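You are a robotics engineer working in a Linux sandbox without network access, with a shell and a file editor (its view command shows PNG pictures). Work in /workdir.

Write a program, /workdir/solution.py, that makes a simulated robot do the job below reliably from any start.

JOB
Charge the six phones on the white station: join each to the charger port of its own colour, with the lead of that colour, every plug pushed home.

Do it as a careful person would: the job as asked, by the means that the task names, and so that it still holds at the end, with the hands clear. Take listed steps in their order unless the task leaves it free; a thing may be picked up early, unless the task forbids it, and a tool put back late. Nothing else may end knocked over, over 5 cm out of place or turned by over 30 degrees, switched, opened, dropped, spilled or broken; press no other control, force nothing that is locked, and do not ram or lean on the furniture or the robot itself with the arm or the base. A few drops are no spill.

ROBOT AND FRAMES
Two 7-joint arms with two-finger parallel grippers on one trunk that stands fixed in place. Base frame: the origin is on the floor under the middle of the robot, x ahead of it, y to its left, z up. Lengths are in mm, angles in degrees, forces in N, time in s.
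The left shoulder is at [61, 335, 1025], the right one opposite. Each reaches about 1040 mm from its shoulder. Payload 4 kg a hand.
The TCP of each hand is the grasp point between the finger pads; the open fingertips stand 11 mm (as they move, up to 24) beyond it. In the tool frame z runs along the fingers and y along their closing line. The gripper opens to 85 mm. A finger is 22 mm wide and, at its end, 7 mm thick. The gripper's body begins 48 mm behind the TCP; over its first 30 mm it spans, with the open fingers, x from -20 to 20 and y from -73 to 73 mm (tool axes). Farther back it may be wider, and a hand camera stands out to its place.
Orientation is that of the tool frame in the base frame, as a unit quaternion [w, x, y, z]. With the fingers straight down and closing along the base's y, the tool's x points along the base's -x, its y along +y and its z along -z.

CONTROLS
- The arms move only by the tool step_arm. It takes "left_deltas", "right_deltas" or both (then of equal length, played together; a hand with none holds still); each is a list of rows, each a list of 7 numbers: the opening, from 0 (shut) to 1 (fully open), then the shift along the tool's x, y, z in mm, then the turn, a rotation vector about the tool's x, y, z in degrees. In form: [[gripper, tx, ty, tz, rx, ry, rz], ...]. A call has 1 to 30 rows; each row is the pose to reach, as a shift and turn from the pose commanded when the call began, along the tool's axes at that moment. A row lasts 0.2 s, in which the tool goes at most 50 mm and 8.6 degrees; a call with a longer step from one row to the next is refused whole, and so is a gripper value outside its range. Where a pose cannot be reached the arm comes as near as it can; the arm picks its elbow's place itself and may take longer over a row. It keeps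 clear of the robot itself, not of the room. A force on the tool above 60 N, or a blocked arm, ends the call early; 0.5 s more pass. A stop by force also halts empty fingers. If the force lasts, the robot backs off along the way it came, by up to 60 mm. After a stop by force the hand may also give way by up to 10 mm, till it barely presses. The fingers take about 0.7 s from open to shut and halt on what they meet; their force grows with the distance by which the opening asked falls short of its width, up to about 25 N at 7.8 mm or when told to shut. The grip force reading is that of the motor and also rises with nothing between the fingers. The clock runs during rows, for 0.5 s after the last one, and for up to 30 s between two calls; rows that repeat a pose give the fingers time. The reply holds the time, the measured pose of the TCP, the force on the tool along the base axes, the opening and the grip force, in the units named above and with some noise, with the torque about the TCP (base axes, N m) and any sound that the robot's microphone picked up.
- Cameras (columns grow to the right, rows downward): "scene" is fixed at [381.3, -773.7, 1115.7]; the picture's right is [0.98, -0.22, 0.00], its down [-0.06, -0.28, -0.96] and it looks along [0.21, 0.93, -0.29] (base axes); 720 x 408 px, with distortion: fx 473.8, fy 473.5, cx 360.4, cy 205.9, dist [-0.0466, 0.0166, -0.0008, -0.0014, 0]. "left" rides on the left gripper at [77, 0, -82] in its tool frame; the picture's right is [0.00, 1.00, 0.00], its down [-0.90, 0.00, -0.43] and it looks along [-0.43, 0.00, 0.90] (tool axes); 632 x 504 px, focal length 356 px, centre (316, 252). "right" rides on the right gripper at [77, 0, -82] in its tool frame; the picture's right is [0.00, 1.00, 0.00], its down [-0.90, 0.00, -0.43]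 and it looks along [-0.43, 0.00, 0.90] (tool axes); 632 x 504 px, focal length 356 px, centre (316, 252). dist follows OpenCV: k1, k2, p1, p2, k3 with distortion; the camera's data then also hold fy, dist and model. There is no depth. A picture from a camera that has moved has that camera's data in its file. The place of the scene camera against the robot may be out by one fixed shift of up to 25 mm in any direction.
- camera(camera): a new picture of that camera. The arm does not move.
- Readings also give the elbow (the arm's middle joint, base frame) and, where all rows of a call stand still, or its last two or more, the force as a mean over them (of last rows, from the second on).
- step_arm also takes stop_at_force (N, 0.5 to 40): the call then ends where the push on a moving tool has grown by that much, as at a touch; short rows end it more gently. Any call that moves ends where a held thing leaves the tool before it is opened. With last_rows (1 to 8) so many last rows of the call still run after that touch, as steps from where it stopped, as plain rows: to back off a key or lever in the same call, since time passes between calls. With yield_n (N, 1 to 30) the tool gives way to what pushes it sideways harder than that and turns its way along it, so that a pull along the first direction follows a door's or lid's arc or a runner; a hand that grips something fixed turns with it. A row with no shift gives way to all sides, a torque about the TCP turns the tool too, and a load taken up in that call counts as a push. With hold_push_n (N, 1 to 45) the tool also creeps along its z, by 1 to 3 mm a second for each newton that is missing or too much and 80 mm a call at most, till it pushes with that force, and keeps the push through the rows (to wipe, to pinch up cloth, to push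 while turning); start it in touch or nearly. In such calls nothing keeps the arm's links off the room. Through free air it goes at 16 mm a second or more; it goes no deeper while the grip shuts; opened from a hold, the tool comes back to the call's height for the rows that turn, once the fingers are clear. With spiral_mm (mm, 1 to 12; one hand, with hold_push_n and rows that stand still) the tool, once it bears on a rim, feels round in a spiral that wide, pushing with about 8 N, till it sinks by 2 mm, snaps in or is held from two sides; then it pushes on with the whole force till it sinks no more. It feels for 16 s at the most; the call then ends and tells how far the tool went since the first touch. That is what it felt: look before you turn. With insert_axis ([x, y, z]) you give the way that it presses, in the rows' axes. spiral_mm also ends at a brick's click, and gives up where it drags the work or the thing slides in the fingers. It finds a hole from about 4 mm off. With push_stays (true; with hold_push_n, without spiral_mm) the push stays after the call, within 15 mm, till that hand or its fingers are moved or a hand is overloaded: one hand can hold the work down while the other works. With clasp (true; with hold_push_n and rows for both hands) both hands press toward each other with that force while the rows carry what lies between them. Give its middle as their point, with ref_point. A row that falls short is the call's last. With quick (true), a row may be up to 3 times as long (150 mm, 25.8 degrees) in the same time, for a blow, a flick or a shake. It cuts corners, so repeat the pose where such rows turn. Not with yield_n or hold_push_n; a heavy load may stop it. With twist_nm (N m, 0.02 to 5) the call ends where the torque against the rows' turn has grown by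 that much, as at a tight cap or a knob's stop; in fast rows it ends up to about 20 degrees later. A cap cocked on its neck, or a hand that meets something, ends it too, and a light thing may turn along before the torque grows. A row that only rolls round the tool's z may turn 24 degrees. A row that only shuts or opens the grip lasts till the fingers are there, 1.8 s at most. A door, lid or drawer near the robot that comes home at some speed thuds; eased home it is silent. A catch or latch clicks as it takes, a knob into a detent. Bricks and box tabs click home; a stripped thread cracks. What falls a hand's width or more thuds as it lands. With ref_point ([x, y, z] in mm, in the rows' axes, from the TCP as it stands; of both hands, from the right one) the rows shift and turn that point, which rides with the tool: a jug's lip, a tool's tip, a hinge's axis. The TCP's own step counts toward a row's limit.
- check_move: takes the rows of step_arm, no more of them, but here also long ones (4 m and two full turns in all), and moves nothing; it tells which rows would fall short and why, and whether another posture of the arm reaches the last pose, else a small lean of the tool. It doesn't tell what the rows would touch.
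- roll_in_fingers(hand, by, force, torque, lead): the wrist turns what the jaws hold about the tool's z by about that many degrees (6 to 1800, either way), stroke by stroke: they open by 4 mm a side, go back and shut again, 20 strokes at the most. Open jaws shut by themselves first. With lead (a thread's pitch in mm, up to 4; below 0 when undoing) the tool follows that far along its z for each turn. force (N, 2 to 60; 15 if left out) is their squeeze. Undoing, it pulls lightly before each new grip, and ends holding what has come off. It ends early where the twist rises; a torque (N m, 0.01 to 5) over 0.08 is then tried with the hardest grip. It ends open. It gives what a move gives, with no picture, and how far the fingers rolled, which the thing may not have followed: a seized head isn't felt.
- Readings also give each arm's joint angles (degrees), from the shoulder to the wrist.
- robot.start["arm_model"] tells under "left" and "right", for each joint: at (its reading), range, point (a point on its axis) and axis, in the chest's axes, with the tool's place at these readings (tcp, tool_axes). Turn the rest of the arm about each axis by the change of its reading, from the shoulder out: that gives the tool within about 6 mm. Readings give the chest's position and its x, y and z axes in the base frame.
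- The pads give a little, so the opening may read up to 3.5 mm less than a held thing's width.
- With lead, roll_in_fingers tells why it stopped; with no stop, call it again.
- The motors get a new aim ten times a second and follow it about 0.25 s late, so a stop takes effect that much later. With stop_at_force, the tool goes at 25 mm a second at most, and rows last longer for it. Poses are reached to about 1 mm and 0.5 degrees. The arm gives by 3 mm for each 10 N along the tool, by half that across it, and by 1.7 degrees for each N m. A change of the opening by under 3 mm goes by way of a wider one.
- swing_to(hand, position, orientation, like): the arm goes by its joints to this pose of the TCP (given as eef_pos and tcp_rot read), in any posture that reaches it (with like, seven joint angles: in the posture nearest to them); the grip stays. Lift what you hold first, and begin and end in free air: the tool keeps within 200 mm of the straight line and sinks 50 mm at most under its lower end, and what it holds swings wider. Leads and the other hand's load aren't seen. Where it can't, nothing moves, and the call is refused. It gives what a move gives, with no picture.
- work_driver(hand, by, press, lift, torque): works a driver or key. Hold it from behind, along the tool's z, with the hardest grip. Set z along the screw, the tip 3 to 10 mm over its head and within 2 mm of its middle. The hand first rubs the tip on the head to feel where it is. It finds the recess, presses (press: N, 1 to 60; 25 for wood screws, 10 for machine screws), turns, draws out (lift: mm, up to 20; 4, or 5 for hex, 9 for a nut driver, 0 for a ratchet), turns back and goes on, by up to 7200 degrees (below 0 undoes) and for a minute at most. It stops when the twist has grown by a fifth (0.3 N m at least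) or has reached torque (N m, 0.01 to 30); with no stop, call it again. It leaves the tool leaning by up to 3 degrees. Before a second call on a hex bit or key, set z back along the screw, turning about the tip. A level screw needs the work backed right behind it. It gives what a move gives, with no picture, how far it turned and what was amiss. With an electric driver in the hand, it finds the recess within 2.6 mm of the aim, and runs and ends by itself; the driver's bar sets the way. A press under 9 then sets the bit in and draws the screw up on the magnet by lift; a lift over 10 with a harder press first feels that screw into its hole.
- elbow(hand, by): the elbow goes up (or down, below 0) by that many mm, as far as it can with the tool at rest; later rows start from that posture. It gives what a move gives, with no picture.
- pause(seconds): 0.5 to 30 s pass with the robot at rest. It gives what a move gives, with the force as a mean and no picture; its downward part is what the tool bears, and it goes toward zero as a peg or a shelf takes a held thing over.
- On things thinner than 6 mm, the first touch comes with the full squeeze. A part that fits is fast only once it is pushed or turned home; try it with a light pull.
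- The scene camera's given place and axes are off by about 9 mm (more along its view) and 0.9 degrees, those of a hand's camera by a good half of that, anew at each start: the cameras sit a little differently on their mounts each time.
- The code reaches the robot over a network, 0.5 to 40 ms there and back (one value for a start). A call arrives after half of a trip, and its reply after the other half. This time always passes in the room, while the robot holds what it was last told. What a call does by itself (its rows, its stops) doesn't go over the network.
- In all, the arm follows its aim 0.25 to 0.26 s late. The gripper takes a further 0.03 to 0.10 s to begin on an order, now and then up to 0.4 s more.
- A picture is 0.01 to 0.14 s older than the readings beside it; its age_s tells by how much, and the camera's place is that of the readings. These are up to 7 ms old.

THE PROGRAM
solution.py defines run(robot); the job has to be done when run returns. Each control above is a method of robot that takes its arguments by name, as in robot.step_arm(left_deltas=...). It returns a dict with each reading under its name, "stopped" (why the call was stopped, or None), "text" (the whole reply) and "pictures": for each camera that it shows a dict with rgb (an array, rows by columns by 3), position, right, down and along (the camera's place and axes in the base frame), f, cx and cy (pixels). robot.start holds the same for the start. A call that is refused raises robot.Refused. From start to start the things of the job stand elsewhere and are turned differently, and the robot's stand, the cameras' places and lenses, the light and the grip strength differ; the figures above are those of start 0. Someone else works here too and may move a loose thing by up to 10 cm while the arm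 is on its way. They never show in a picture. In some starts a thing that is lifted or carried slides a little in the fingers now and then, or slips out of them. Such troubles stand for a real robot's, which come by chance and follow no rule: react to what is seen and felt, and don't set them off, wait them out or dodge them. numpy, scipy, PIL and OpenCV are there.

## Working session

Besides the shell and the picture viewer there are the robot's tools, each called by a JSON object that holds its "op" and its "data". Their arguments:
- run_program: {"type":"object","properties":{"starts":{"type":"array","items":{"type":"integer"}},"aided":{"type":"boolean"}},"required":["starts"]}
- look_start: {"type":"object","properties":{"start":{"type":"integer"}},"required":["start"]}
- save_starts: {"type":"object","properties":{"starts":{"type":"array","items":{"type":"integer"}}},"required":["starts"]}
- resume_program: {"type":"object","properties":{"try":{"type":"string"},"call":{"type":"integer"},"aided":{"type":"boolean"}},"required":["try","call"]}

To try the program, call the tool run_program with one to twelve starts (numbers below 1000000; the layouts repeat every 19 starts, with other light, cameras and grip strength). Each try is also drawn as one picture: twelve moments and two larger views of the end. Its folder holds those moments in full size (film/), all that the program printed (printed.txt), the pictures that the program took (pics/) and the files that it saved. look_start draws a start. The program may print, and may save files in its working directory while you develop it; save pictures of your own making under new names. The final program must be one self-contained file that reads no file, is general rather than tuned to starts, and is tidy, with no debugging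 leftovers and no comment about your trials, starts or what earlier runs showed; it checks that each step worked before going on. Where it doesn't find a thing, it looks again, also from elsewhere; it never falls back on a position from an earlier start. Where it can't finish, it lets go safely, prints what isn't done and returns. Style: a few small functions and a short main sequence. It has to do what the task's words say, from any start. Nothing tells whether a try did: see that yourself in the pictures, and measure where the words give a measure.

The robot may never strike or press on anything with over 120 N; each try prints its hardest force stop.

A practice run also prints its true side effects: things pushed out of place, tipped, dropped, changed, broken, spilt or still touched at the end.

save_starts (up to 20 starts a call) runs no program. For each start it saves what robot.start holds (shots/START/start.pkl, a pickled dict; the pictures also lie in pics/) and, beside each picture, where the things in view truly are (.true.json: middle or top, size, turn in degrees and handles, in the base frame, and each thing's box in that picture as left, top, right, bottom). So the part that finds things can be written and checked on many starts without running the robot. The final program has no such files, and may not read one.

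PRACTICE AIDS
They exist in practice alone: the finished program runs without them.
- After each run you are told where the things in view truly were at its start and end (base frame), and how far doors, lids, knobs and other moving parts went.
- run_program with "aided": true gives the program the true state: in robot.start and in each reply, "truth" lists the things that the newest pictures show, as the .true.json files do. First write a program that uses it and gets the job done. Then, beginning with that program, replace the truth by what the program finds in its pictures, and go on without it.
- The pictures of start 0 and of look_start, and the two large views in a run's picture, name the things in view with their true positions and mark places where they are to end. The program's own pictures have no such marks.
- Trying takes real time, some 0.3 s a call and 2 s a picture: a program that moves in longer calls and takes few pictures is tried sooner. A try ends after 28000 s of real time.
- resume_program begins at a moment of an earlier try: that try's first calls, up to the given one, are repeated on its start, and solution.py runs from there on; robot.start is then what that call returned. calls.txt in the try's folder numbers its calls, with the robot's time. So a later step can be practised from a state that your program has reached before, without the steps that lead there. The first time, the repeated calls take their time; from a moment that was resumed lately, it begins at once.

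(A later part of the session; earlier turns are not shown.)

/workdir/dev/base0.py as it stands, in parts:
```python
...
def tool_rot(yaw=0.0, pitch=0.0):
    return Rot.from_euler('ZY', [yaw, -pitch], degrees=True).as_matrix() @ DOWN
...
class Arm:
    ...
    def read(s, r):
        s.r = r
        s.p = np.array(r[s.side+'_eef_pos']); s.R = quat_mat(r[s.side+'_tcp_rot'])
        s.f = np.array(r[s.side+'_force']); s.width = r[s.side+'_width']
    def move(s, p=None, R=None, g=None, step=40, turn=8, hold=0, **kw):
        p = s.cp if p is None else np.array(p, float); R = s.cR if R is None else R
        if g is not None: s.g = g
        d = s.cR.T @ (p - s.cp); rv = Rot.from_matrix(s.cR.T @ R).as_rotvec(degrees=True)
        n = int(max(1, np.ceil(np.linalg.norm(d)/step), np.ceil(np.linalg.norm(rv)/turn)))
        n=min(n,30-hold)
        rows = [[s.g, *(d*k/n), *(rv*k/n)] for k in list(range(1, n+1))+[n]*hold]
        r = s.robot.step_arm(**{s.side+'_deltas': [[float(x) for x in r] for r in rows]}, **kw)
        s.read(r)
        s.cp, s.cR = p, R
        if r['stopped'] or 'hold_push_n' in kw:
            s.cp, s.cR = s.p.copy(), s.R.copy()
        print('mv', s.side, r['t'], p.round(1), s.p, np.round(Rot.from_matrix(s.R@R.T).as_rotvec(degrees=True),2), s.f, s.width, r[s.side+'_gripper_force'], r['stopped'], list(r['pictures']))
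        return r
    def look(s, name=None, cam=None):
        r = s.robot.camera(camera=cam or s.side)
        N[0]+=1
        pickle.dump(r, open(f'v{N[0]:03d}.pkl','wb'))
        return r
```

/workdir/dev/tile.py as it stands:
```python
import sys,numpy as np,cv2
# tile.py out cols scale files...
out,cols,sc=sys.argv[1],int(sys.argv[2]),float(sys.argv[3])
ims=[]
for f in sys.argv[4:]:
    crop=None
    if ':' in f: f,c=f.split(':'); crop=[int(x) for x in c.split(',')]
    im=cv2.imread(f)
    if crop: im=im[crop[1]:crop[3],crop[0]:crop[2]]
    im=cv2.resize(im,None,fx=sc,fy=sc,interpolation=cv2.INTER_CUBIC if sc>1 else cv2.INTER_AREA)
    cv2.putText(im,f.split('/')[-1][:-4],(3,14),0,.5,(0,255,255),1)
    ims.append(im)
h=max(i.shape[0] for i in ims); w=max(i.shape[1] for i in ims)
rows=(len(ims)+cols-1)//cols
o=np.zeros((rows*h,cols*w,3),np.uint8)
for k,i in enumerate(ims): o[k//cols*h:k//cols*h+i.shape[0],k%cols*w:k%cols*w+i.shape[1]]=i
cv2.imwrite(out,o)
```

View /tmp/a.png

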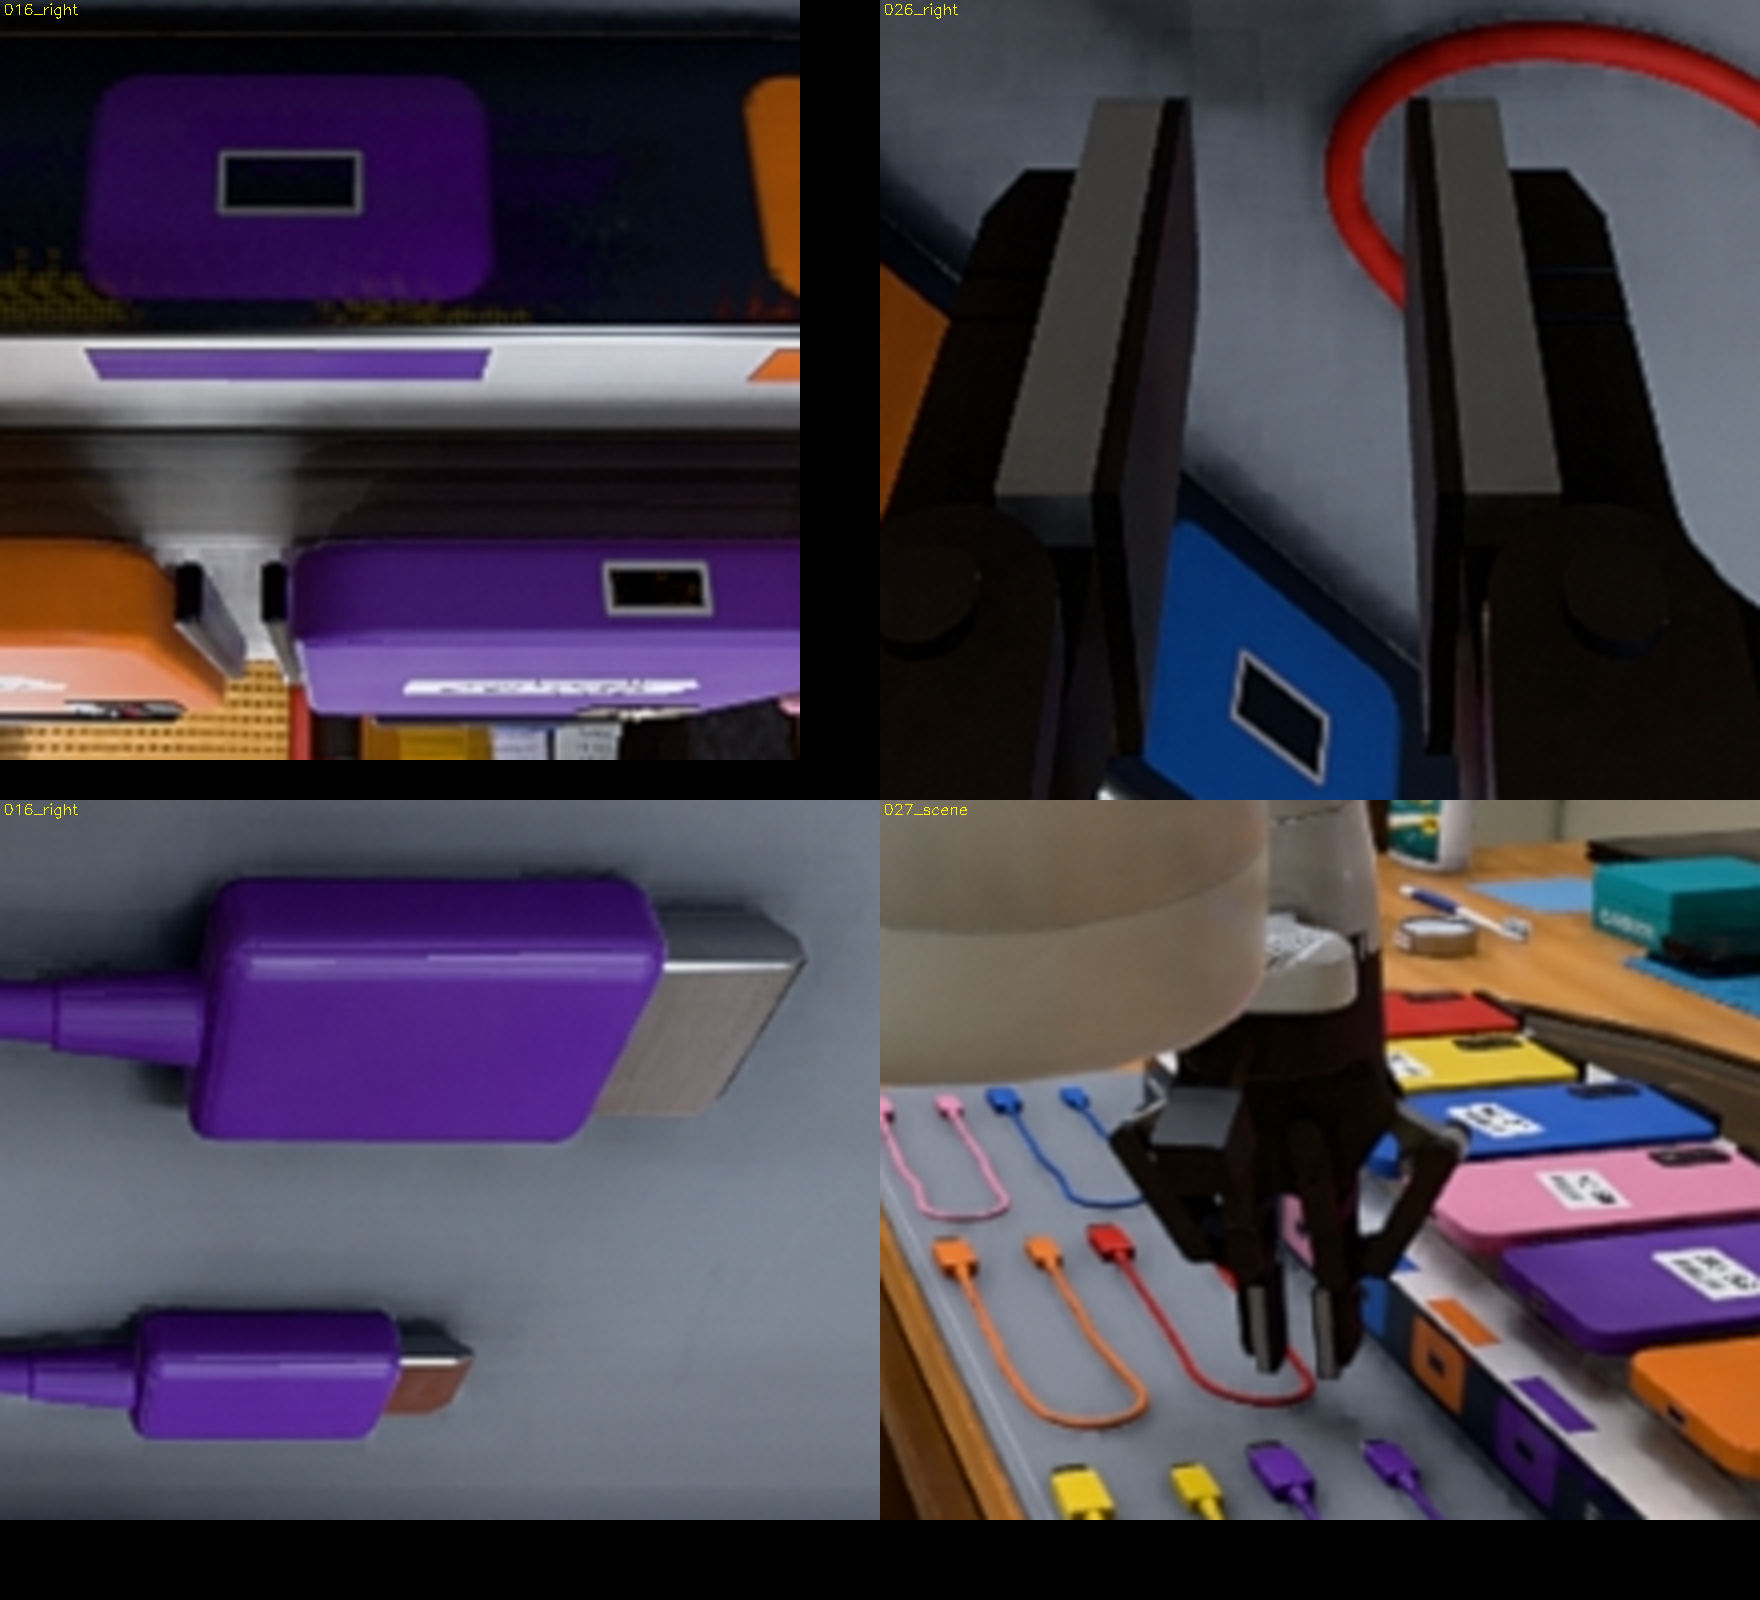

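```bash
cd /workdir; cat >> dev/base0.py <<'E'
def fk(model, q):
    R, t = np.eye(3), np.zeros(3)
    for a, a0, pt, ax in zip(q, model['at'], model['point'], model['axis']):
        ax=np.array(ax)/np.linalg.norm(ax)
        Rj = Rot.from_rotvec(ax*(a-a0), degrees=True).as_matrix()
        t = t + R @ (np.array(pt) - Rj @ pt); R = R @ Rj
    return R @ model['tcp'] + t, R @ np.array(model['tool_axes']).T
def mat_quat(R):
    x,y,z,w = Rot.from_matrix(R).as_quat(); return [float(v) for v in (w,x,y,z)]
def flip(a):
    robot=a.robot
    q=np.array(a.r[a.side+'_joint angles']); q2=q.copy()
    q2[4]-=180*np.sign(q[4]); q2[5]*=-1; q2[6]-=180*np.sign(q[6])
    try:
        r=robot.swing_to(hand=a.side,position=a.p.tolist(),orientation=mat_quat(a.R),like=q2.tolist())
        print('swing',r['t'],r[a.side+'_joint angles'],r['stopped'])
    except robot.Refused as e:
        print('refused',e)
        m=robot.start['arm_model'][a.side]
        for k in (.25,.5,.75,1):
            qq=q+(q2-q)*k; p,R=fk(m,qq); p=p+robot.start['chest position']
            r=robot.swing_to(hand=a.side,position=p.tolist(),orientation=mat_quat(R),like=qq.tolist())
            print('swing',r['t'],qq.round(),r[a.side+'_joint angles'],r['stopped'],p.round())
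    a.read(r); a.cp,a.cR=a.p.copy(),a.R.copy()
E
sed -i "s/, list(r\['pictures'\]))/, np.round(r[s.side+'_joint angles']).astype(int), np.round(r[s.side+'_elbow']).astype(int), r.get('sound',''))/" dev/base0.py
cat dev/base0.py > solution.py; cat >> solution.py <<'E'
def run(robot):
    a = Arm(robot,'right'); b=Arm(robot,'left')
    b.move([430,330,1100],tool_rot())
    flip(a); flip(b)
    for arm,ys in ((a,(-250,-100)),(b,(60,-90))):
        for y in ys:
            for yaw,pitch,d in ((0,30,210),(45,20,210),(0,-5,230),(-45,20,210)):
                R=tool_rot(yaw,pitch); 
                along=R@np.array([-0.431,0,0.902])
                p=np.array([700,y,815])-d*along-R@np.array([77,0,-82])
                arm.move(p,R,hold=2); arm.look()
        for yaw in (90,150,0,-90,0):
            arm.move([560,ys[0],900],tool_rot(yaw,20))
        arm.move([430,330*np.sign(ys[0]),1050],tool_rot(0,20))
E
```

```text
(no output)
```

{"op": "run_program", "data": {"starts": [0]}}

```text
start 0: the program ran to its end; ended at 98 s after 47 calls; force stops 0; side effects: none; picture: runs/003_start0/film.png
truly, at the start (base frame, mm): red lead middle [633.0, -112.0, 770.0]; large red plug middle [614.0, -18.0, 772.0], turned 0.0 degrees; small red plug middle [654.0, -22.0, 771.0], turned 0.0 degrees; yellow lead middle [561.0, -325.0, 770.0]; large yellow plug middle [541.0, -231.0, 772.0], turned 0.0 degrees; small yellow plug middle [581.0, -235.0, 771.0], turned 0.0 degrees; blue lead middle [634.0, 100.0, 770.0]; large blue plug middle [615.0, 195.0, 772.0], turned 0.0 degrees; small blue plug middle [655.0, 191.0, 771.0], turned 0.0 degrees; pink lead middle [562.0, 101.0, 770.0]; large pink plug middle [543.0, 195.0, 772.0], turned 0.0 degrees; small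 pink plug middle [583.0, 191.0, 771.0], turned 0.0 degrees; purple lead middle [633.0, -325.0, 770.0]; large purple plug middle [613.0, -231.0, 772.0], turned 0.0 degrees; small purple plug middle [653.0, -235.0, 771.0], turned 0.0 degrees; orange lead middle [562.0, -112.0, 770.0]
truly, at the end (base frame, mm): red lead middle [633.0, -112.0, 770.0]; large red plug middle [614.0, -18.0, 772.0], turned 0.0 degrees; small red plug middle [654.0, -22.0, 771.0], turned 0.0 degrees; yellow lead middle [561.0, -325.0, 770.0]; large yellow plug middle [541.0, -231.0, 772.0], turned 0.0 degrees; small yellow plug middle [581.0, -235.0, 771.0], turned 0.0 degrees; blue lead middle [634.0, 100.0, 770.0]; large blue plug middle [615.0, 195.0, 772.0], turned 0.0 degrees; small blue plug middle [655.0, 191.0, 771.0], turned 0.0 degrees; pink lead middle [562.0, 101.0, 770.0]; large pink plug middle [543.0, 195.0, 772.0], turned 0.0 degrees; small pink plug middle [583.0, 191.0, 771.0], turned 0.0 degrees; purple lead middle [633.0, -325.0, 770.0]; large purple plug middle [613.0, -231.0, 772.0], turned 0.0 degrees; small purple plug middle [653.0, -235.0, 771.0], turned 0.0 degrees; orange lead middle [562.0, -112.0, 770.0]
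 0.02] [ 0.6 -0.3 -0.5] 85.1 0.0 None [ -28   39  -60  108 -118  -46  -64] [ 288 -458 1354] 
mv right 62.4 [ 430. -330. 1050.] [ 430.4 -332.1 1050.2] [ 0.25 -0.62 -0.07] [-0.7  0.2 -0.9] 85.1 0.1 None [ -82   26 -109  113 -142  -61  -39] [  71 -509 1406] 
mv left 65.5 [634.6  60.  901.3] [635.7  61.6 902.5] [ 0.05 -0.02  0.25] [ 0.4  0.7 -1. ] 85.3 0.0 None [  24   38  -14   91 -134  -35  -68] [ 298  232 1360] 
mv left 67.6 [665.   25.  911.3] [666.9  26.5 912.6] [ 0.03 -0.32  0.23] [-0.3  0.1 -0.7] 85.3 0.0 None [  32   55   -9   47 -152  -77  -89] [ 355  152 1266] 
mv left 69.7 [688.9  60.  941.9] [688.2  58.4 940.3] [ 0.61 -2.25  3.53] [ 0.1 -1.   1.3] 85.3 0.1 None [  22   71  -27    4 -155 -108  -28] [ 432  184 1165] 
mv left 72.4 [665.   95.  911.3] [662.3  92.6 909.1] [ 0.69 -1.89  3.36] [-0.3 -0.1 -0.9] 85.3 0.0 None [  -5   48  -46   79 -141  -47   -4] [ 368  367 1311] 
mv left 74.7 [634.6 -90.  901.3] [643.4 -94.2 897.1] [ 0.39 -2.05  3.43] [-0.3  0.3 -0.2] 85.3 0.0 None [  40   51  -12   66 -135  -51  -75] [ 312  124 1295] 
mv left 76.7 [ 665.  -125.   911.3] [ 666.5 -116.2  903.4] [ 1.53 -4.59 -8.08] [-0.6  0.3  0.4] 85.3 0.0 None [  46   76    3    2 -158  -96  -80] [ 350   42 1126] 
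mv left 77.8 [688.9 -90.  941.9] [ 672.4 -105.6  912.7] [  5.57 -22.31  23.72] [ 0.2 -0.1 -0.2] 85.3 0.1 None [  42   74   -1    3 -162  -96  -64] [ 361   63 1138] 
mv left 80.5 [665.  -55.  911.3] [648.6 -77.8 877.3] [  5.79 -22.42  23.63] [-1.   0.3  0.2] 85.3 0.1 None [  45   49   -2   76 -127  -39  -60] [ 286  106 1300] 
mv left 84.4 [560.  60. 900.] [516.7  -9.4 826.9] [  5.75 -22.76  23.96] [ 0.1  0.5 -0.3] 85.3 0.2 None [  59   58   20   63 -169  -74 -170] [ 247   21 1243] 
mv left 85.3 [560.  60. 900.] [518.2  -8.3 827.9] [ 14.17 -18.17 -23.59] [ 1.1  0.1 -0.2] 85.3 0.1 None [  59   58   23   61 -176  -75 -175] [ 253   26 1245] 
mv left 89.6 [560.  60. 900.] [517.4  -9.6 826.8] [ 13.91 -18.01 -23.98] [ 0.  -0.3 -0.1] 85.3 0.1 None [  63   42   15  110 -105  -21  -96] [ 193   85 1338] 
mv left 92.6 [560.  60. 900.] [516.9  -9.6 827.6] [ 14.06 -17.96 -23.78] [-0.5 -0.5  0.6] 85.3 0.1 None [   6   53  -55   94 -118  -50   33] [ 392  303 1281] 
mv left 95.7 [560.  60. 900.] [517.4  -9.5 827.3] [ 14.12 -18.01 -23.83] [0.2 0.5 0.1] 85.3 0.1 None [  70   43   27  110 -117  -14  -86] [ 164   61 1329] 
mv left 98.0 [ 430.  330. 1050.] [ 447.2  260.8 1013.1] [ 13.9  -18.11 -23.98] [ 0.4 -0.3  0. ] 85.3 0.1 None [  62   -9   37  134 -128  -26  -39] [  37  388 1440]
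```

```bash
cd /workdir; head -32 runs/003_start0/printed.txt | cut -c1-220; cd runs/003_start0/pics; python3 /workdir/dev/tile.py /tmp/a.png 4 0.7 $(ls 0*_right.png 0*_left.png | grep -v 000_)
```

```text
mv left 1.8 [ 430.  330. 1100.] [ 429.8  329.9 1099. ] [-0.11  0.    0.  ] [-0.1  0.1  1. ] 85.3 0.1 None [-24  10 -28  88   4  84 175] [ 121  361 1436] 
swing 12.9 [-49.0, 36.3, -87.8, 93.0, -143.6, -86.5, -40.9] None
swing 26.1 [-23.9, 9.6, -28.8, 87.5, -175.3, -84.2, -4.8] None
mv right 28.4 [ 634.6 -250.   901.3] [ 635.5 -250.3  902.1] [ 0.31 -0.13 -0.27] [0.7 0.9 0.2] 85.1 0.0 None [ -27   46  -62  104 -100  -46  -75] [ 320 -472 1323] 
mv right 30.7 [ 665.  -285.   911.3] [ 664.7 -285.7  912.4] [ 0.51 -0.34 -0.29] [ 0.3 -0.1  0. ] 85.1 0.1 None [ -38   72  -94   81 -107  -76    0] [ 366 -585 1160] 
mv right 33.0 [ 688.9 -250.   941.9] [ 690.4 -250.1  942.5] [ 0.21 -0.3  -0.47] [-0.2 -0.4  0.5] 85.1 0.1 None [  -8   68  -77   36 -116 -104  -28] [ 442 -394 1188] 
mv right 35.4 [ 665.  -215.   911.3] [ 665.3 -215.3  912.9] [ 0.02 -0.49 -0.25] [ 0.5  0.1 -0.2] 85.1 0.0 None [  -8   56  -62   73 -111  -81 -101] [ 402 -384 1266] 
mv right 37.5 [ 634.6 -100.   901.3] [ 637.1 -100.7  903.7] [ 0.2  -0.13 -0.3 ] [0.3 0.4 0.8] 85.1 0.0 None [ -8  55 -68  94 -94 -64 -86] [ 393 -386 1274] 
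mv right 39.7 [ 665.  -135.   911.3] [ 666.1 -135.1  912.8] [ 0.39 -0.27 -0.41] [ 0.2  1.1 -0.4] 85.1 0.1 None [ -20   69  -88   78 -107  -72  -13] [ 421 -477 1182] 
mv right 42.2 [ 688.9 -100.   941.9] [ 690.7 -100.8  943.3] [ 0.33 -0.3  -0.24] [ 0.6 -0.4 -0.4] 85.1 0.1 None [  15   71  -72   12 -114 -109  -28] [ 446 -241 1168] 
mv right 44.6 [665.  -65.  911.3] [667.3 -66.5 913.4] [ 0.28 -0.45 -0.18] [0.1 0.2 0.6] 85.1 0.0 None [  14   60  -54   54 -115  -86 -102] [ 414 -251 1239] 
mv right 48.5 [ 560. -250.  900.] [ 559.3 -249.9  901.4] [ 0.7  -0.31 -0.14] [-0.3 -0.2  0.1] 85.1 0.0 None [ -40   73  -96   88 -120  -80   41] [ 360 -599 1157] 
mv right 50.6 [ 560. -250.  900.] [ 560.3 -249.4  901. ] [ 0.2  -0.13 -0.06] [-1.   0.2 -0.5] 85.1 0.3 None [ -25   75  -93   66 -122 -104  104] [ 423 -513 1141] 
mv right 54.9 [ 560. -250.  900.] [ 561.1 -250.3  900.6] [ 0.33 -0.17 -0.52] [-0.7  0.4 -0.6] 85.1 0.0 None [ -28   39  -61  108 -118  -47  -64] [ 288 -462 1353] 
mv right 57.8 [ 560. -250.  900.] [ 561.3 -250.4  900.4] [ 0.13 -0.23 -0.37] [ 0.3  0.1 -0.1] 85.1 0.0 None [   0   44  -36   81 -137  -77 -137] [ 350 -334 1327] 
mv right 60.7 [ 560. -250.  900.] [ 561.8 -249.3  900.1] [ 0.11 -0.39  0.02] [ 0.6 -0.3 -0.5] 85.1 0.0 None [ -28   39  -60  108 -118  -46  -64] [ 288 -458 1354] 
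mv right 62.4 [ 430. -330. 1050.] [ 430.4 -332.1 1050.2] [ 0.25 -0.62 -0.07] [-0.7  0.2 -0.9] 85.1 0.1 None [ -82   26 -109  113 -142  -61  -39] [  71 -509 1406] 
mv left 65.5 [634.6  60.  901.3] [635.7  61.6 902.5] [ 0.05 -0.02  0.25] [ 0.4  0.7 -1. ] 85.3 0.0 None [  24   38  -14   91 -134  -35  -68] [ 298  232 1360] 
mv left 67.6 [665.   25.  911.3] [666.9  26.5 912.6] [ 0.03 -0.32  0.23] [-0.3  0.1 -0.7] 85.3 0.0 None [  32   55   -9   47 -152  -77  -89] [ 355  152 1266] 
mv left 69.7 [688.9  60.  941.9] [688.2  58.4 940.3] [ 0.61 -2.25  3.53] [ 0.1 -1.   1.3] 85.3 0.1 None [  22   71  -27    4 -155 -108  -28] [ 432  184 1165] 
mv left 72.4 [665.   95.  911.3] [662.3  92.6 909.1] [ 0.69 -1.89  3.36] [-0.3 -0.1 -0.9] 85.3 0.0 None [  -5   48  -46   79 -141  -47   -4] [ 368  367 1311] 
mv left 74.7 [634.6 -90.  901.3] [643.4 -94.2 897.1] [ 0.39 -2.05  3.43] [-0.3  0.3 -0.2] 85.3 0.0 None [  40   51  -12   66 -135  -51  -75] [ 312  124 1295] 
mv left 76.7 [ 665.  -125.   911.3] [ 666.5 -116.2  903.4] [ 1.53 -4.59 -8.08] [-0.6  0.3  0.4] 85.3 0.0 None [  46   76    3    2 -158  -96  -80] [ 350   42 1126] 
mv left 77.8 [688.9 -90.  941.9] [ 672.4 -105.6  912.7] [  5.57 -22.31  23.72] [ 0.2 -0.1 -0.2] 85.3 0.1 None [  42   74   -1    3 -162  -96  -64] [ 361   63 1138] 
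mv left 80.5 [665.  -55.  911.3] [648.6 -77.8 877.3] [  5.79 -22.42  23.63] [-1.   0.3  0.2] 85.3 0.1 None [  45   49   -2   76 -127  -39  -60] [ 286  106 1300] 
mv left 84.4 [560.  60. 900.] [516.7  -9.4 826.9] [  5.75 -22.76  23.96] [ 0.1  0.5 -0.3] 85.3 0.2 None [  59   58   20   63 -169  -74 -170] [ 247   21 1243] 
mv left 85.3 [560.  60. 900.] [518.2  -8.3 827.9] [ 14.17 -18.17 -23.59] [ 1.1  0.1 -0.2] 85.3 0.1 None [  59   58   23   61 -176  -75 -175] [ 253   26 1245] 
mv left 89.6 [560.  60. 900.] [517.4  -9.6 826.8] [ 13.91 -18.01 -23.98] [ 0.  -0.3 -0.1] 85.3 0.1 None [  63   42   15  110 -105  -21  -96] [ 193   85 1338] 
mv left 92.6 [560.  60. 900.] [516.9  -9.6 827.6] [ 14.06 -17.96 -23.78] [-0.5 -0.5  0.6] 85.3 0.1 None [   6   53  -55   94 -118  -50   33] [ 392  303 1281] 
mv left 95.7 [560.  60. 900.] [517.4  -9.5 827.3] [ 14.12 -18.01 -23.83] [0.2 0.5 0.1] 85.3 0.1 None [  70   43   27  110 -117  -14  -86] [ 164   61 1329] 
mv left 98.0 [ 430.  330. 1050.] [ 447.2  260.8 1013.1] [ 13.9  -18.11 -23.98] [ 0.4 -0.3  0. ] 85.3 0.1 None [  62   -9   37  134 -128  -26  -39] [  37  388 1440] 
```

View /tmp/a.png

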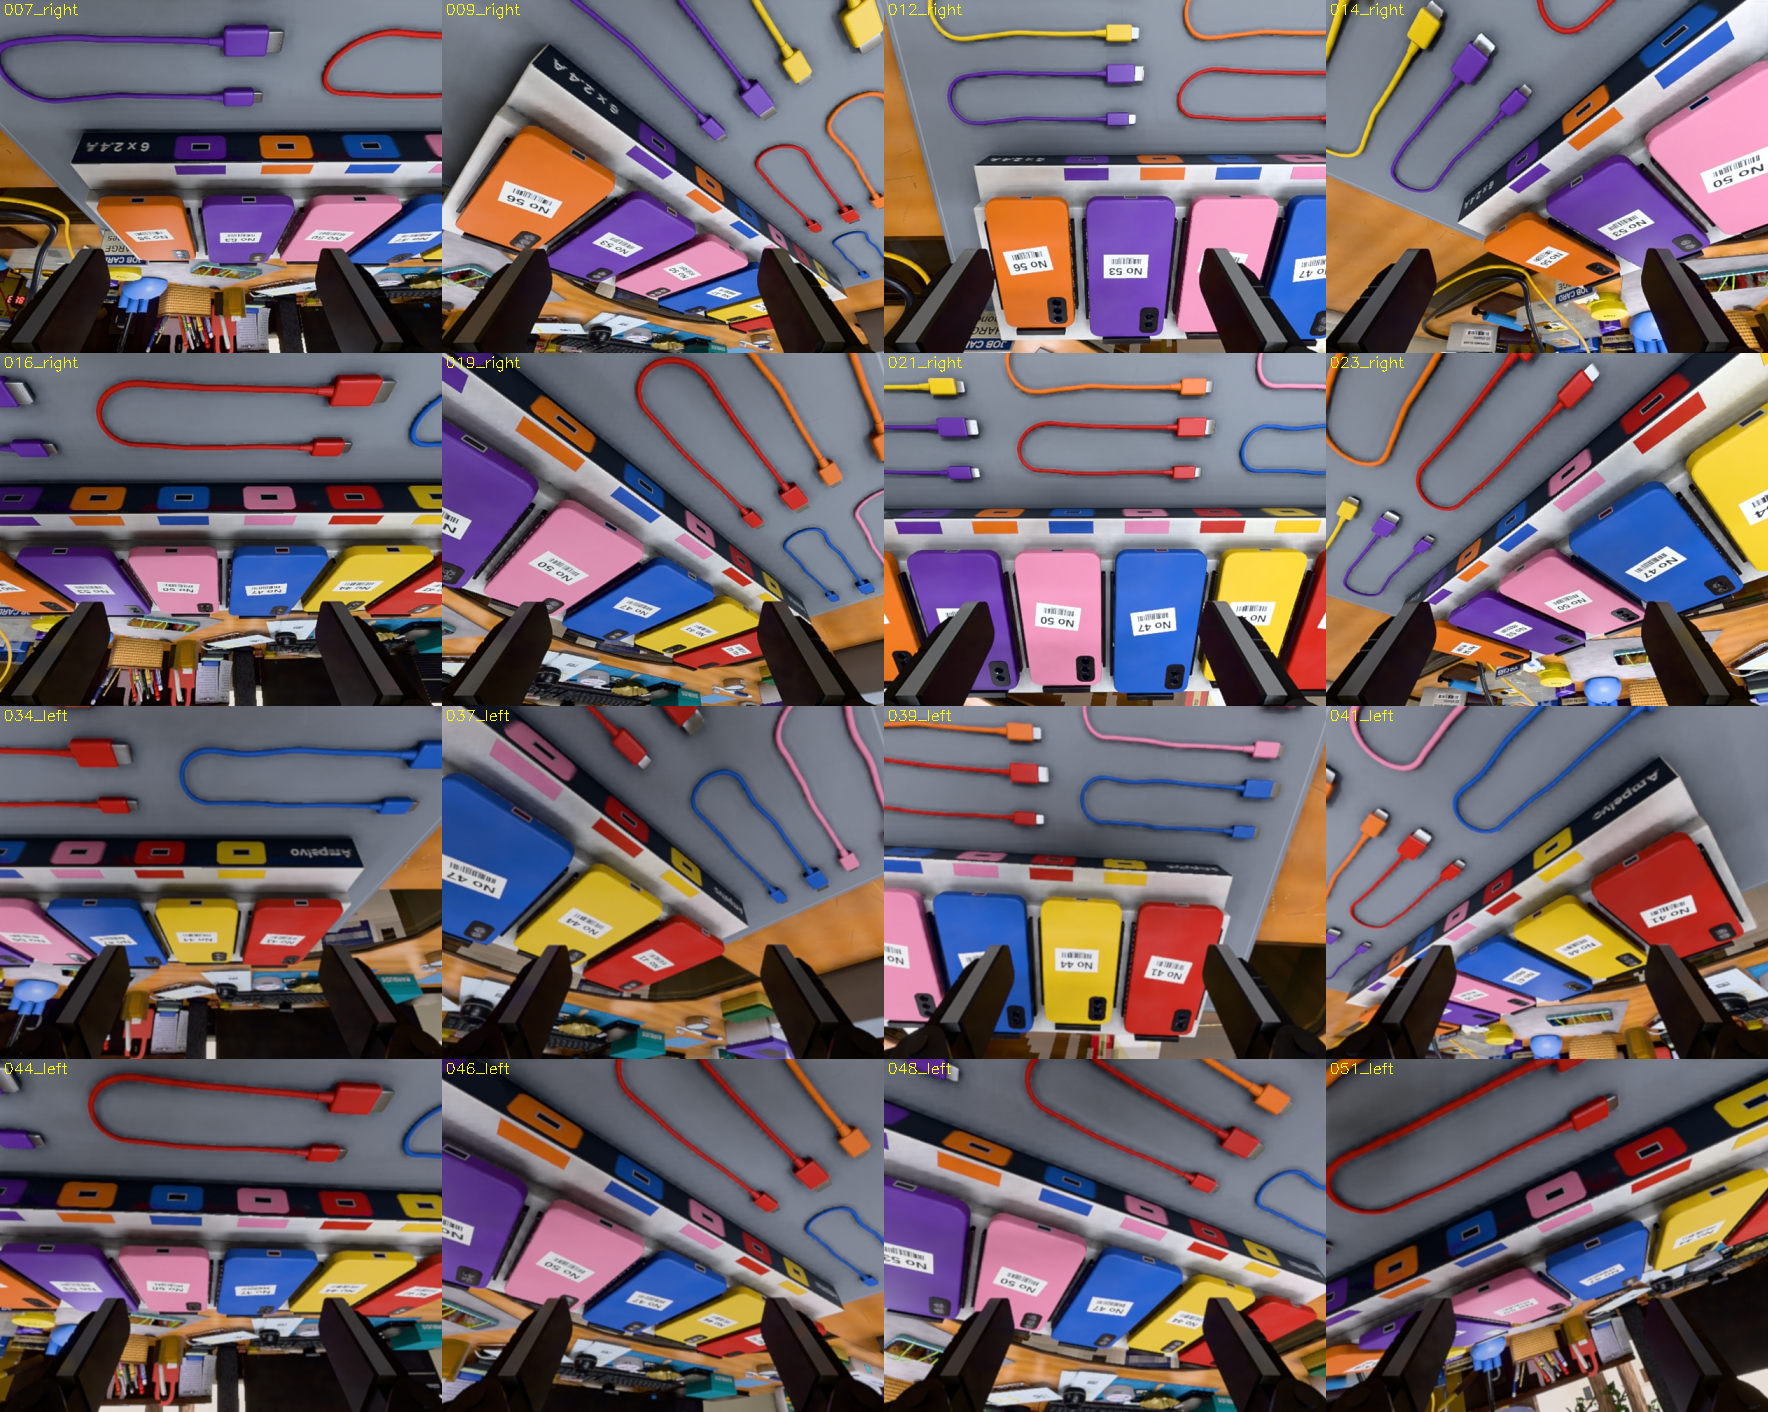

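```bash
cd /workdir; cat > dev/t2.py <<'E'
import pickle,numpy as np,cv2,json
from PIL import Image
H=np.zeros((100,360))
for i in range(19):
    s=pickle.load(open(f'shots/{i}/start.pkl','rb'))
    for c in ('left','right'):
        im=s['pictures'][c]['rgb']; hsv=cv2.cvtColor(im.astype(np.float32)/255,cv2.COLOR_RGB2HSV)
        T={t['name']:t for t in json.load(open(f'shots/{i}/pics/000_{c}.true.json'))['things']}
        v=s['pictures'][c]
        c0=np.array(T['large red plug']['centre'])
        def pr(p):
            d=p-v['position']; return [v['cx']+v['f']*d@v['right']/(d@v['along']),v['cy']+v['f']*d@v['down']/(d@v['along'])]
        poly=np.array([pr(c0+d) for d in ([-90,-370,0],[-90,240,0],[80,240,0],[230,180,65],[230,-340,65],[80,-370,0])])
        m=cv2.fillPoly(np.zeros(im.shape[:2],np.uint8),[poly.astype(int)],1)>0
        g=cv2.morphologyEx(im,cv2.MORPH_GRADIENT,np.ones((3,3))).max(2)<25
        k=m&(hsv[...,2]>.2)&g
        H+=np.histogram2d(hsv[k][:,1],(hsv[k][:,0]+180)%360,[100,360],[[0,1],[0,360]])[0]
        poly=np.array([pr(c0+d) for d in ([-90,-370,0],[-90,240,0],[60,240,0],[60,-370,0])])
        m=cv2.fillPoly(np.zeros(im.shape[:2],np.uint8),[poly.astype(int)],1)>0
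        gr=im[...,1].astype(np.float32)
        print(i,c,np.median(im[m],0), 'sharp',np.percentile(np.abs(cv2.Laplacian(gr,cv2.CV_32F))[m],99).round(), 'noise',np.abs(gr-cv2.blur(gr,(3,3)))[m&g].mean().round(2),end=' | ')
    print()
Image.fromarray((np.log1p(H)/np.log1p(H.max())*255).astype(np.uint8)).resize((1440,400),0).save('/tmp/a.png')
E
python3 dev/t2.py
```

```text
0 left [117. 118. 132.] sharp 32.0 noise 0.91 | 0 right [118. 121. 132.] sharp 62.0 noise 0.98 | 
1 left [145. 141. 155.] sharp 114.0 noise 1.03 | 1 right [150. 140. 148.] sharp 51.0 noise 0.94 | 
2 left [118. 114. 118.] sharp 37.0 noise 0.92 | 2 right [141. 133. 134.] sharp 82.0 noise 0.93 | 
3 left [129. 127. 143.] sharp 140.0 noise 1.05 | 3 right [121. 121. 135.] sharp 61.0 noise 1.03 | 
4 left [156. 150. 159.] sharp 163.0 noise 1.15 | 4 right [176. 174. 185.] sharp 75.0 noise 1.02 | 
5 left [104. 107. 116.] sharp 99.0 noise 0.97 | 5 right [156. 155. 162.] sharp 45.0 noise 0.95 | 
6 left [125. 127. 145.] sharp 49.0 noise 0.9 | 6 right [122. 120. 132.] sharp 84.0 noise 0.83 | 
7 left [169. 168. 188.] sharp 166.0 noise 1.13 | 7 right [169. 164. 179.] sharp 172.0 noise 1.11 | 
8 left [156. 150. 169.] sharp 81.0 noise 0.93 | 8 right [109. 107. 118.] sharp 32.0 noise 0.9 | 
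9 left [160. 159. 174.] sharp 73.0 noise 1.0 | 9 right [154. 154. 167.] sharp 107.0 noise 0.99 | 
10 left [131. 132. 146.] sharp 199.0 noise 1.19 | 10 right [145. 149. 160.] sharp 86.0 noise 0.91 | 
11 left [123. 129. 147.] sharp 191.0 noise 1.26 | 11 right [133. 130. 140.] sharp 63.0 noise 1.03 | 
12 left [146. 147. 160.] sharp 202.0 noise 1.31 | 12 right [130. 130. 146.] sharp 38.0 noise 0.91 | 
13 left [130. 135. 158.] sharp 59.0 noise 0.99 | 13 right [140. 149. 176.] sharp 90.0 noise 0.93 | 
14 left [135. 135. 156.] sharp 97.0 noise 0.87 | 14 right [150. 152. 168.] sharp 149.0 noise 1.09 | 
15 left [148. 144. 150.] sharp 55.0 noise 0.78 | 15 right [138. 140. 148.] sharp 86.0 noise 0.86 | 
16 left [109. 108. 120.] sharp 99.0 noise 0.95 | 16 right [136. 134. 148.] sharp 46.0 noise 0.96 | 
17 left [128. 132. 140.] sharp 57.0 noise 1.0 | 17 right [133. 126. 126.] sharp 44.0 noise 0.93 | 
18 left [134. 137. 147.] sharp 88.0 noise 0.89 | 18 right [108. 108. 114.] sharp 37.0 noise 0.93 | 
```

View /tmp/a.png

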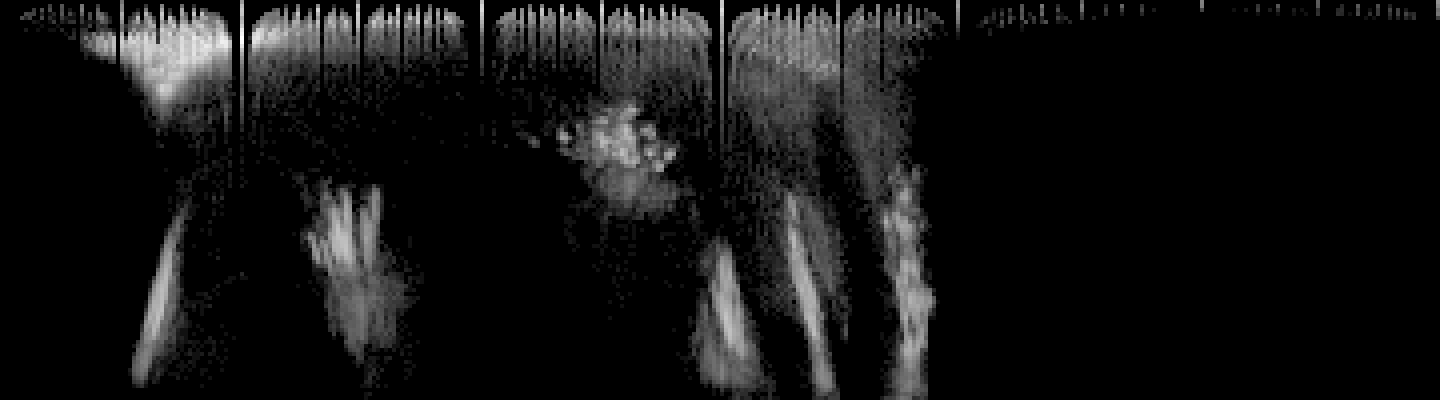

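```bash
cd /workdir; cat > dev/vis.py <<'E'
import itertools

import cv2
import numpy as np
from scipy import ndimage
from scipy.optimize import least_squares
from scipy.spatial.transform import Rotation
from scipy.special import ndtr

# colour: (lowest hue, highest hue, lowest saturation, highest saturation)
COLOURS = {"red": (350, 373, 0.55, 1), "orange": (13, 37, 0.4, 1), "yellow": (37, 66, 0.33, 1),
           "blue": (200, 243, 0.45, 1), "purple": (246, 300, 0.36, 1), "pink": (305, 358, 0.19, 0.62)}
HOLE = {"large": (13.4, 5.9), "small": (9.8, 4.4)}
RIM = 0.7
CAMERA_AT = np.array([77.0, 0.0, -82.0])
CAMERA_AXES = Rotation.from_euler("ZX", [90, -25.56], degrees=True).as_matrix()
UP = np.array([0.0, 0.0, 1.0])


def unit(v):
    return v / np.linalg.norm(v, axis=-1, keepdims=True)


def turn(degrees):
    return Rotation.from_rotvec(degrees, degrees=True).as_matrix()


def turn_between(a, b):
    return Rotation.from_matrix(a.T @ b).as_rotvec(degrees=True)


class View:
    """A hand camera's picture. `mount` is that camera's shift and turn off its given place."""

    def __init__(self, picture, mount):
        self.rgb, self.mount = picture["rgb"], mount
        self.f, self.middle = picture["f"], np.array([picture["cx"], picture["cy"]]) - 0.5
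        self.given_place = np.array(picture["position"], float)
        axes = np.column_stack([picture[k] for k in ("right", "down", "along")])
        self.given_axes = Rotation.from_matrix(axes).as_matrix()
        hue, sat, self.value = cv2.split(cv2.cvtColor(np.float32(self.rgb) / 255, cv2.COLOR_RGB2HSV))
        self.masks = {c: ((hue - h0) % 360 < h1 - h0) & (sat > s0) & (sat <= s1) & (self.value * sat > 0.11)
                      for c, (h0, h1, s0, s1) in COLOURS.items()}

    @property
    def place(self):
        return self.given_place + self.given_axes @ self.mount[:3]

    @property
    def axes(self):
        return self.given_axes @ turn(self.mount[3:])

    def project(self, points):
        local = (points - self.place) @ self.axes
        return self.middle + self.f * local[..., :2] / np.maximum(local[..., 2:], 1)

    def rays(self, pixels):
        flat = (pixels - self.middle) / self.f
        return unit(np.concatenate([flat, np.ones_like(flat[..., :1])], -1) @ self.axes.T)

    def on_plane(self, pixels, point, normal):
        rays = self.rays(pixels)
        return self.place + rays * ((point - self.place) @ normal / (rays @ normal))[..., None]

    def sample(self, image, pixels):
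        return ndimage.map_coordinates(np.float32(image), [pixels[..., 1], pixels[..., 0]], order=1)


def find_holes(view):
    """Dark slots with the same colour beyond both ends: (colour, pixel, length in pixels)."""
    closed = cv2.morphologyEx(view.value, cv2.MORPH_CLOSE, np.ones((21, 21), np.uint8))
    labels, _ = ndimage.label(view.value < 0.5 * closed, np.ones((3, 3)))
    holes = []
    for index, box in enumerate(ndimage.find_objects(labels), 1):
        pixels = np.argwhere(labels[box] == index)[:, ::-1] + [box[1].start, box[0].start]
        if not 8 <= len(pixels) <= 900:
            continue
        spread, axes = np.linalg.eigh(np.cov(pixels.T))
        width, length = np.sqrt(12 * spread + 1)
        if len(pixels) < 0.75 * width * length or length < 1.3 * width:
            continue
        beyond = np.array([0.65, 0.8, 0.95]) * length + 2
        sides = pixels.mean(0) + np.outer(np.r_[beyond, -beyond], axes[:, 1])
        for colour, mask in view.masks.items():
            if view.sample(mask, sides).mean() > 0.75:
                holes.append((colour, pixels.mean(0), length))
    return holes


def meet(places, rays):
    across = np.eye(3) - rays[:, :, None] * rays[:, None, :]
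    return np.linalg.lstsq(across.sum(0), np.einsum("nij,nj->i", across, places), rcond=None)[0]


def rough_ports(views):
    holes = [(k, *hole) for k, view in enumerate(views) for hole in find_holes(view)]
    ports = {}
    for colour in COLOURS:
        own = [(k, views[k].place, views[k].rays(pixel), length / views[k].f)
               for k, c, pixel, length in holes if c == colour]
        if len(own) < 4:
            continue
        which, places, rays, angles = map(np.array, zip(*own))
        options = []
        for pair in map(list, itertools.combinations(range(len(own)), 2)):
            if which[pair[0]] == which[pair[1]] or rays[pair[0]] @ rays[pair[1]] > 0.98:
                continue
            offset = meet(places[pair], rays[pair]) - places
            miss = np.linalg.norm(np.cross(offset, rays), axis=1)
            size = angles * np.sum(offset * rays, 1)
            agree = (miss < 12) & (size > 5) & (size < 19)
            if agree[pair].all():
                options.append((np.sum(15 - miss[agree]), agree))
        found, used = [], np.zeros(len(own), bool)
        for _, agree in sorted(options, key=lambda option: -option[0]):
            if len(found) < 2 and not (agree & used).any():
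                found.append(meet(places[agree], rays[agree]))
                used |= agree
        if len(found) == 2:
            ports[colour, "large"], ports[colour, "small"] = sorted(found, key=lambda point: point[2])
    return ports


def port_pixel(view, port, kind, inward, start=None, free=False):
    """Pixel of a port's middle, from fitting a dark slot with a bright rim; None if it isn't there."""
    side = np.cross(UP, inward)
    start = view.project(port) if start is None else start
    middle = view.on_plane(start, port, inward)
    grid = np.round(start) + np.mgrid[-35:36, -30:31].reshape(2, -1).T
    flat = (view.on_plane(grid, port, inward) - middle) @ np.column_stack([side, UP])
    step = np.linalg.norm((view.on_plane(start + np.eye(2), port, inward) - middle) @ np.column_stack([side, UP]), axis=0)
    half = np.array(HOLE[kind]) / 2
    near = (np.abs(flat) < half + RIM + [2.5, 1.2]).all(1)
    grid, flat = grid[near].astype(int), flat[near]
    if len(grid) < 40 or grid.min() < 0 or (grid.max(0) >= view.rgb.shape[1::-1]).any():
        return None
    seen = view.rgb[grid[:, 1], grid[:, 0]].astype(float)

    def misfit(x):
        off, blur = flat - x[:2], x[2] * step
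        hh = half + x[3:5] if free else half
        inner, outer = [(ndtr((h - off) / blur) - ndtr((-h - off) / blur)).prod(1) for h in (hh, hh + RIM)]
        parts = np.column_stack([inner, outer - inner, 1 - outer, (1 - outer) * off[:, 1]])
        return (parts @ np.linalg.lstsq(parts, seen, rcond=None)[0] - seen).ravel()

    fit = least_squares(misfit, [0, 0, 0.8] + [0, 0] * free, diff_step=None, max_nfev=30)
    bad = np.sum(fit.fun ** 2) / np.sum((seen - seen.mean(0)) ** 2)
    if free:
        return fit.x, bad
    if bad > 0.3 or np.abs(fit.x[:2]).max() > 2:
        return None
    return view.project(middle + fit.x[0] * side + fit.x[1] * UP)


def inward_of(ports):
    row = np.array([p[:2] for (_, kind), p in ports.items() if kind == "large"])
    normal = np.linalg.svd(row - row.mean(0))[2][1]
    return np.r_[normal * np.sign(normal[0]), 0]


def sight_ports(views, ports):
    inward = inward_of(ports)
    sightings = []
    for view in views:
        for colour, pixel, _ in find_holes(view):
            for key in ((colour, "large"), (colour, "small")):
                if key in ports and np.linalg.norm(np.cross(ports[key] - view.place, view.rays(pixel))) < 12:
                    exact = port_pixel(view, ports[key], key[1], inward, pixel)
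                    if exact is not None:
                        sightings.append((view, key, exact))
    return sightings


def adjust(sightings, ports, mounts):
    """Bundle adjustment: changes the ports' places and the cameras' mounts in place."""
    unknown = list(mounts) + list(ports.values())
    cuts = np.cumsum([len(u) for u in unknown])[:-1]

    def misfit(x):
        for u, part in zip(unknown, np.split(x, cuts)):
            u[:] = part
        errors = [view.project(ports[key]) - pixel for view, key, pixel in sightings]
        return np.concatenate(errors + [m * np.repeat([0.02, 0.2], 3) for m in mounts])

    x = least_squares(misfit, np.concatenate(unknown), loss="soft_l1", f_scale=2).x
    x = least_squares(misfit, x, loss="cauchy", f_scale=0.4).x
    return misfit(x)[:2 * len(sightings)].reshape(-1, 2)
E
cat > dev/t3.py <<'E'
import sys; sys.path.insert(0,'dev')
from vis import *
import pickle,glob,time
np.set_printoptions(precision=2,suppress=True,linewidth=150)
print(CAMERA_AXES.round(4))
M={'left':np.zeros(6),'right':np.zeros(6)}
V=[]
for f in sorted(glob.glob('runs/003_start0/v*.pkl')):
    for c,p in pickle.load(open(f,'rb'))['pictures'].items():
        if c in M: V.append(View(p,M[c]))
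t=time.time()
print([len(find_holes(v)) for v in V])
P=rough_ports(V); print(time.time()-t)
S=sight_ports(V,P); print(len(S),time.time()-t)
e=adjust(S,P,M.values()); print(time.time()-t)
print(M,e.std(0),np.median(abs(e),0))
for k,p in sorted(P.items(),key=lambda kp:(kp[0][1],kp[1][1])): print(k,p)
for i,v in enumerate(V):
    ee=np.array([x for s,x in zip(S,e) if s[0] is v]); print(i,len(ee),ee.mean(0),ee.std(0))
for kind in HOLE:
  for m in M.values():
    X=[np.r_[port_pixel(v,P[k],kind,inward_of(P),px,True)] for v,k,px in S if k[1]==kind and v.mount is m]
    print(kind,np.median(X,0),np.std(X,0))
E
python3 dev/t3.py
```

```text
[[ 0.   -0.9  -0.43]
 [ 1.    0.    0.  ]
 [ 0.   -0.43  0.9 ]]
[10, 13, 6, 9, 14, 12, 9, 12, 11, 9, 2, 11, 12, 11, 12, 13]
0.686859130859375
111 1.5355851650238037
2.3465609550476074
{'left': array([-0.82, -4.58,  5.4 , -0.02, -0.19,  0.14]), 'right': array([ 3.59, -5.39, 15.18,  0.29,  0.03,  0.13])} [0.21 0.2 ] [0.14 0.11]
('purple', 'large') [ 687.2  -262.88  788.61]
('orange', 'large') [ 687.61 -194.94  788.66]
('blue', 'large') [ 688.06 -126.91  788.63]
('pink', 'large') [688.47 -58.87 788.57]
('red', 'large') [688.82   9.21 788.64]
('yellow', 'large') [689.28  77.35 788.49]
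('orange', 'small') [ 709.99 -313.06  823.91]
('purple', 'small') [ 710.4  -225.1   824.17]
('pink', 'small') [ 710.98 -137.04  824.16]
('blue', 'small') [711.45 -48.97 824.28]
('yellow', 'small') [712.07  39.21 824.11]
('red', 'small') [712.59 127.33 824.06]
0 6 [-0.07 -0.15] [0.07 0.1 ]
1 7 [-0.02  0.22] [0.09 0.08]
2 6 [-0.14  0.05] [0.21 0.1 ]
3 6 [-0.   -0.02] [0.14 0.11]
4 8 [ 0.05 -0.22] [0.14 0.16]
5 9 [-0.1   0.21] [0.11 0.15]
6 8 [-0.08 -0.02] [0.13 0.09]
7 8 [ 0.32 -0.05] [0.14 0.08]
8 6 [-0.27  0.05] [0.09 0.06]
9 6 [0.32 0.06] [0.07 0.07]
10 2 [-0.11 -0.31] [0.03 0.08]
11 6 [0.15 0.07] [0.07 0.04]
12 9 [-0.09  0.11] [0.08 0.07]
13 7 [ 0.02 -0.39] [0.15 0.13]
14 9 [ 0.22 -0.17] [0.23 0.12]
15 8 [-0.14  0.14] [0.1 0.1]
large [-0.    0.01  1.04 -0.11 -0.36  0.02] [0.01 0.02 0.11 0.2  0.26 0.01]
large [-0.    0.02  0.6  -0.15 -0.32  0.04] [0.05 0.05 0.11 0.17 0.16 0.02]
small [-0.    0.01  1.07 -0.13 -0.43  0.06] [0.01 0.03 0.11 0.1  0.11 0.03]
small [-0.    0.01  0.62 -0.16 -0.43  0.07] [0.02 0.04 0.09 0.1  0.16 0.04]
```

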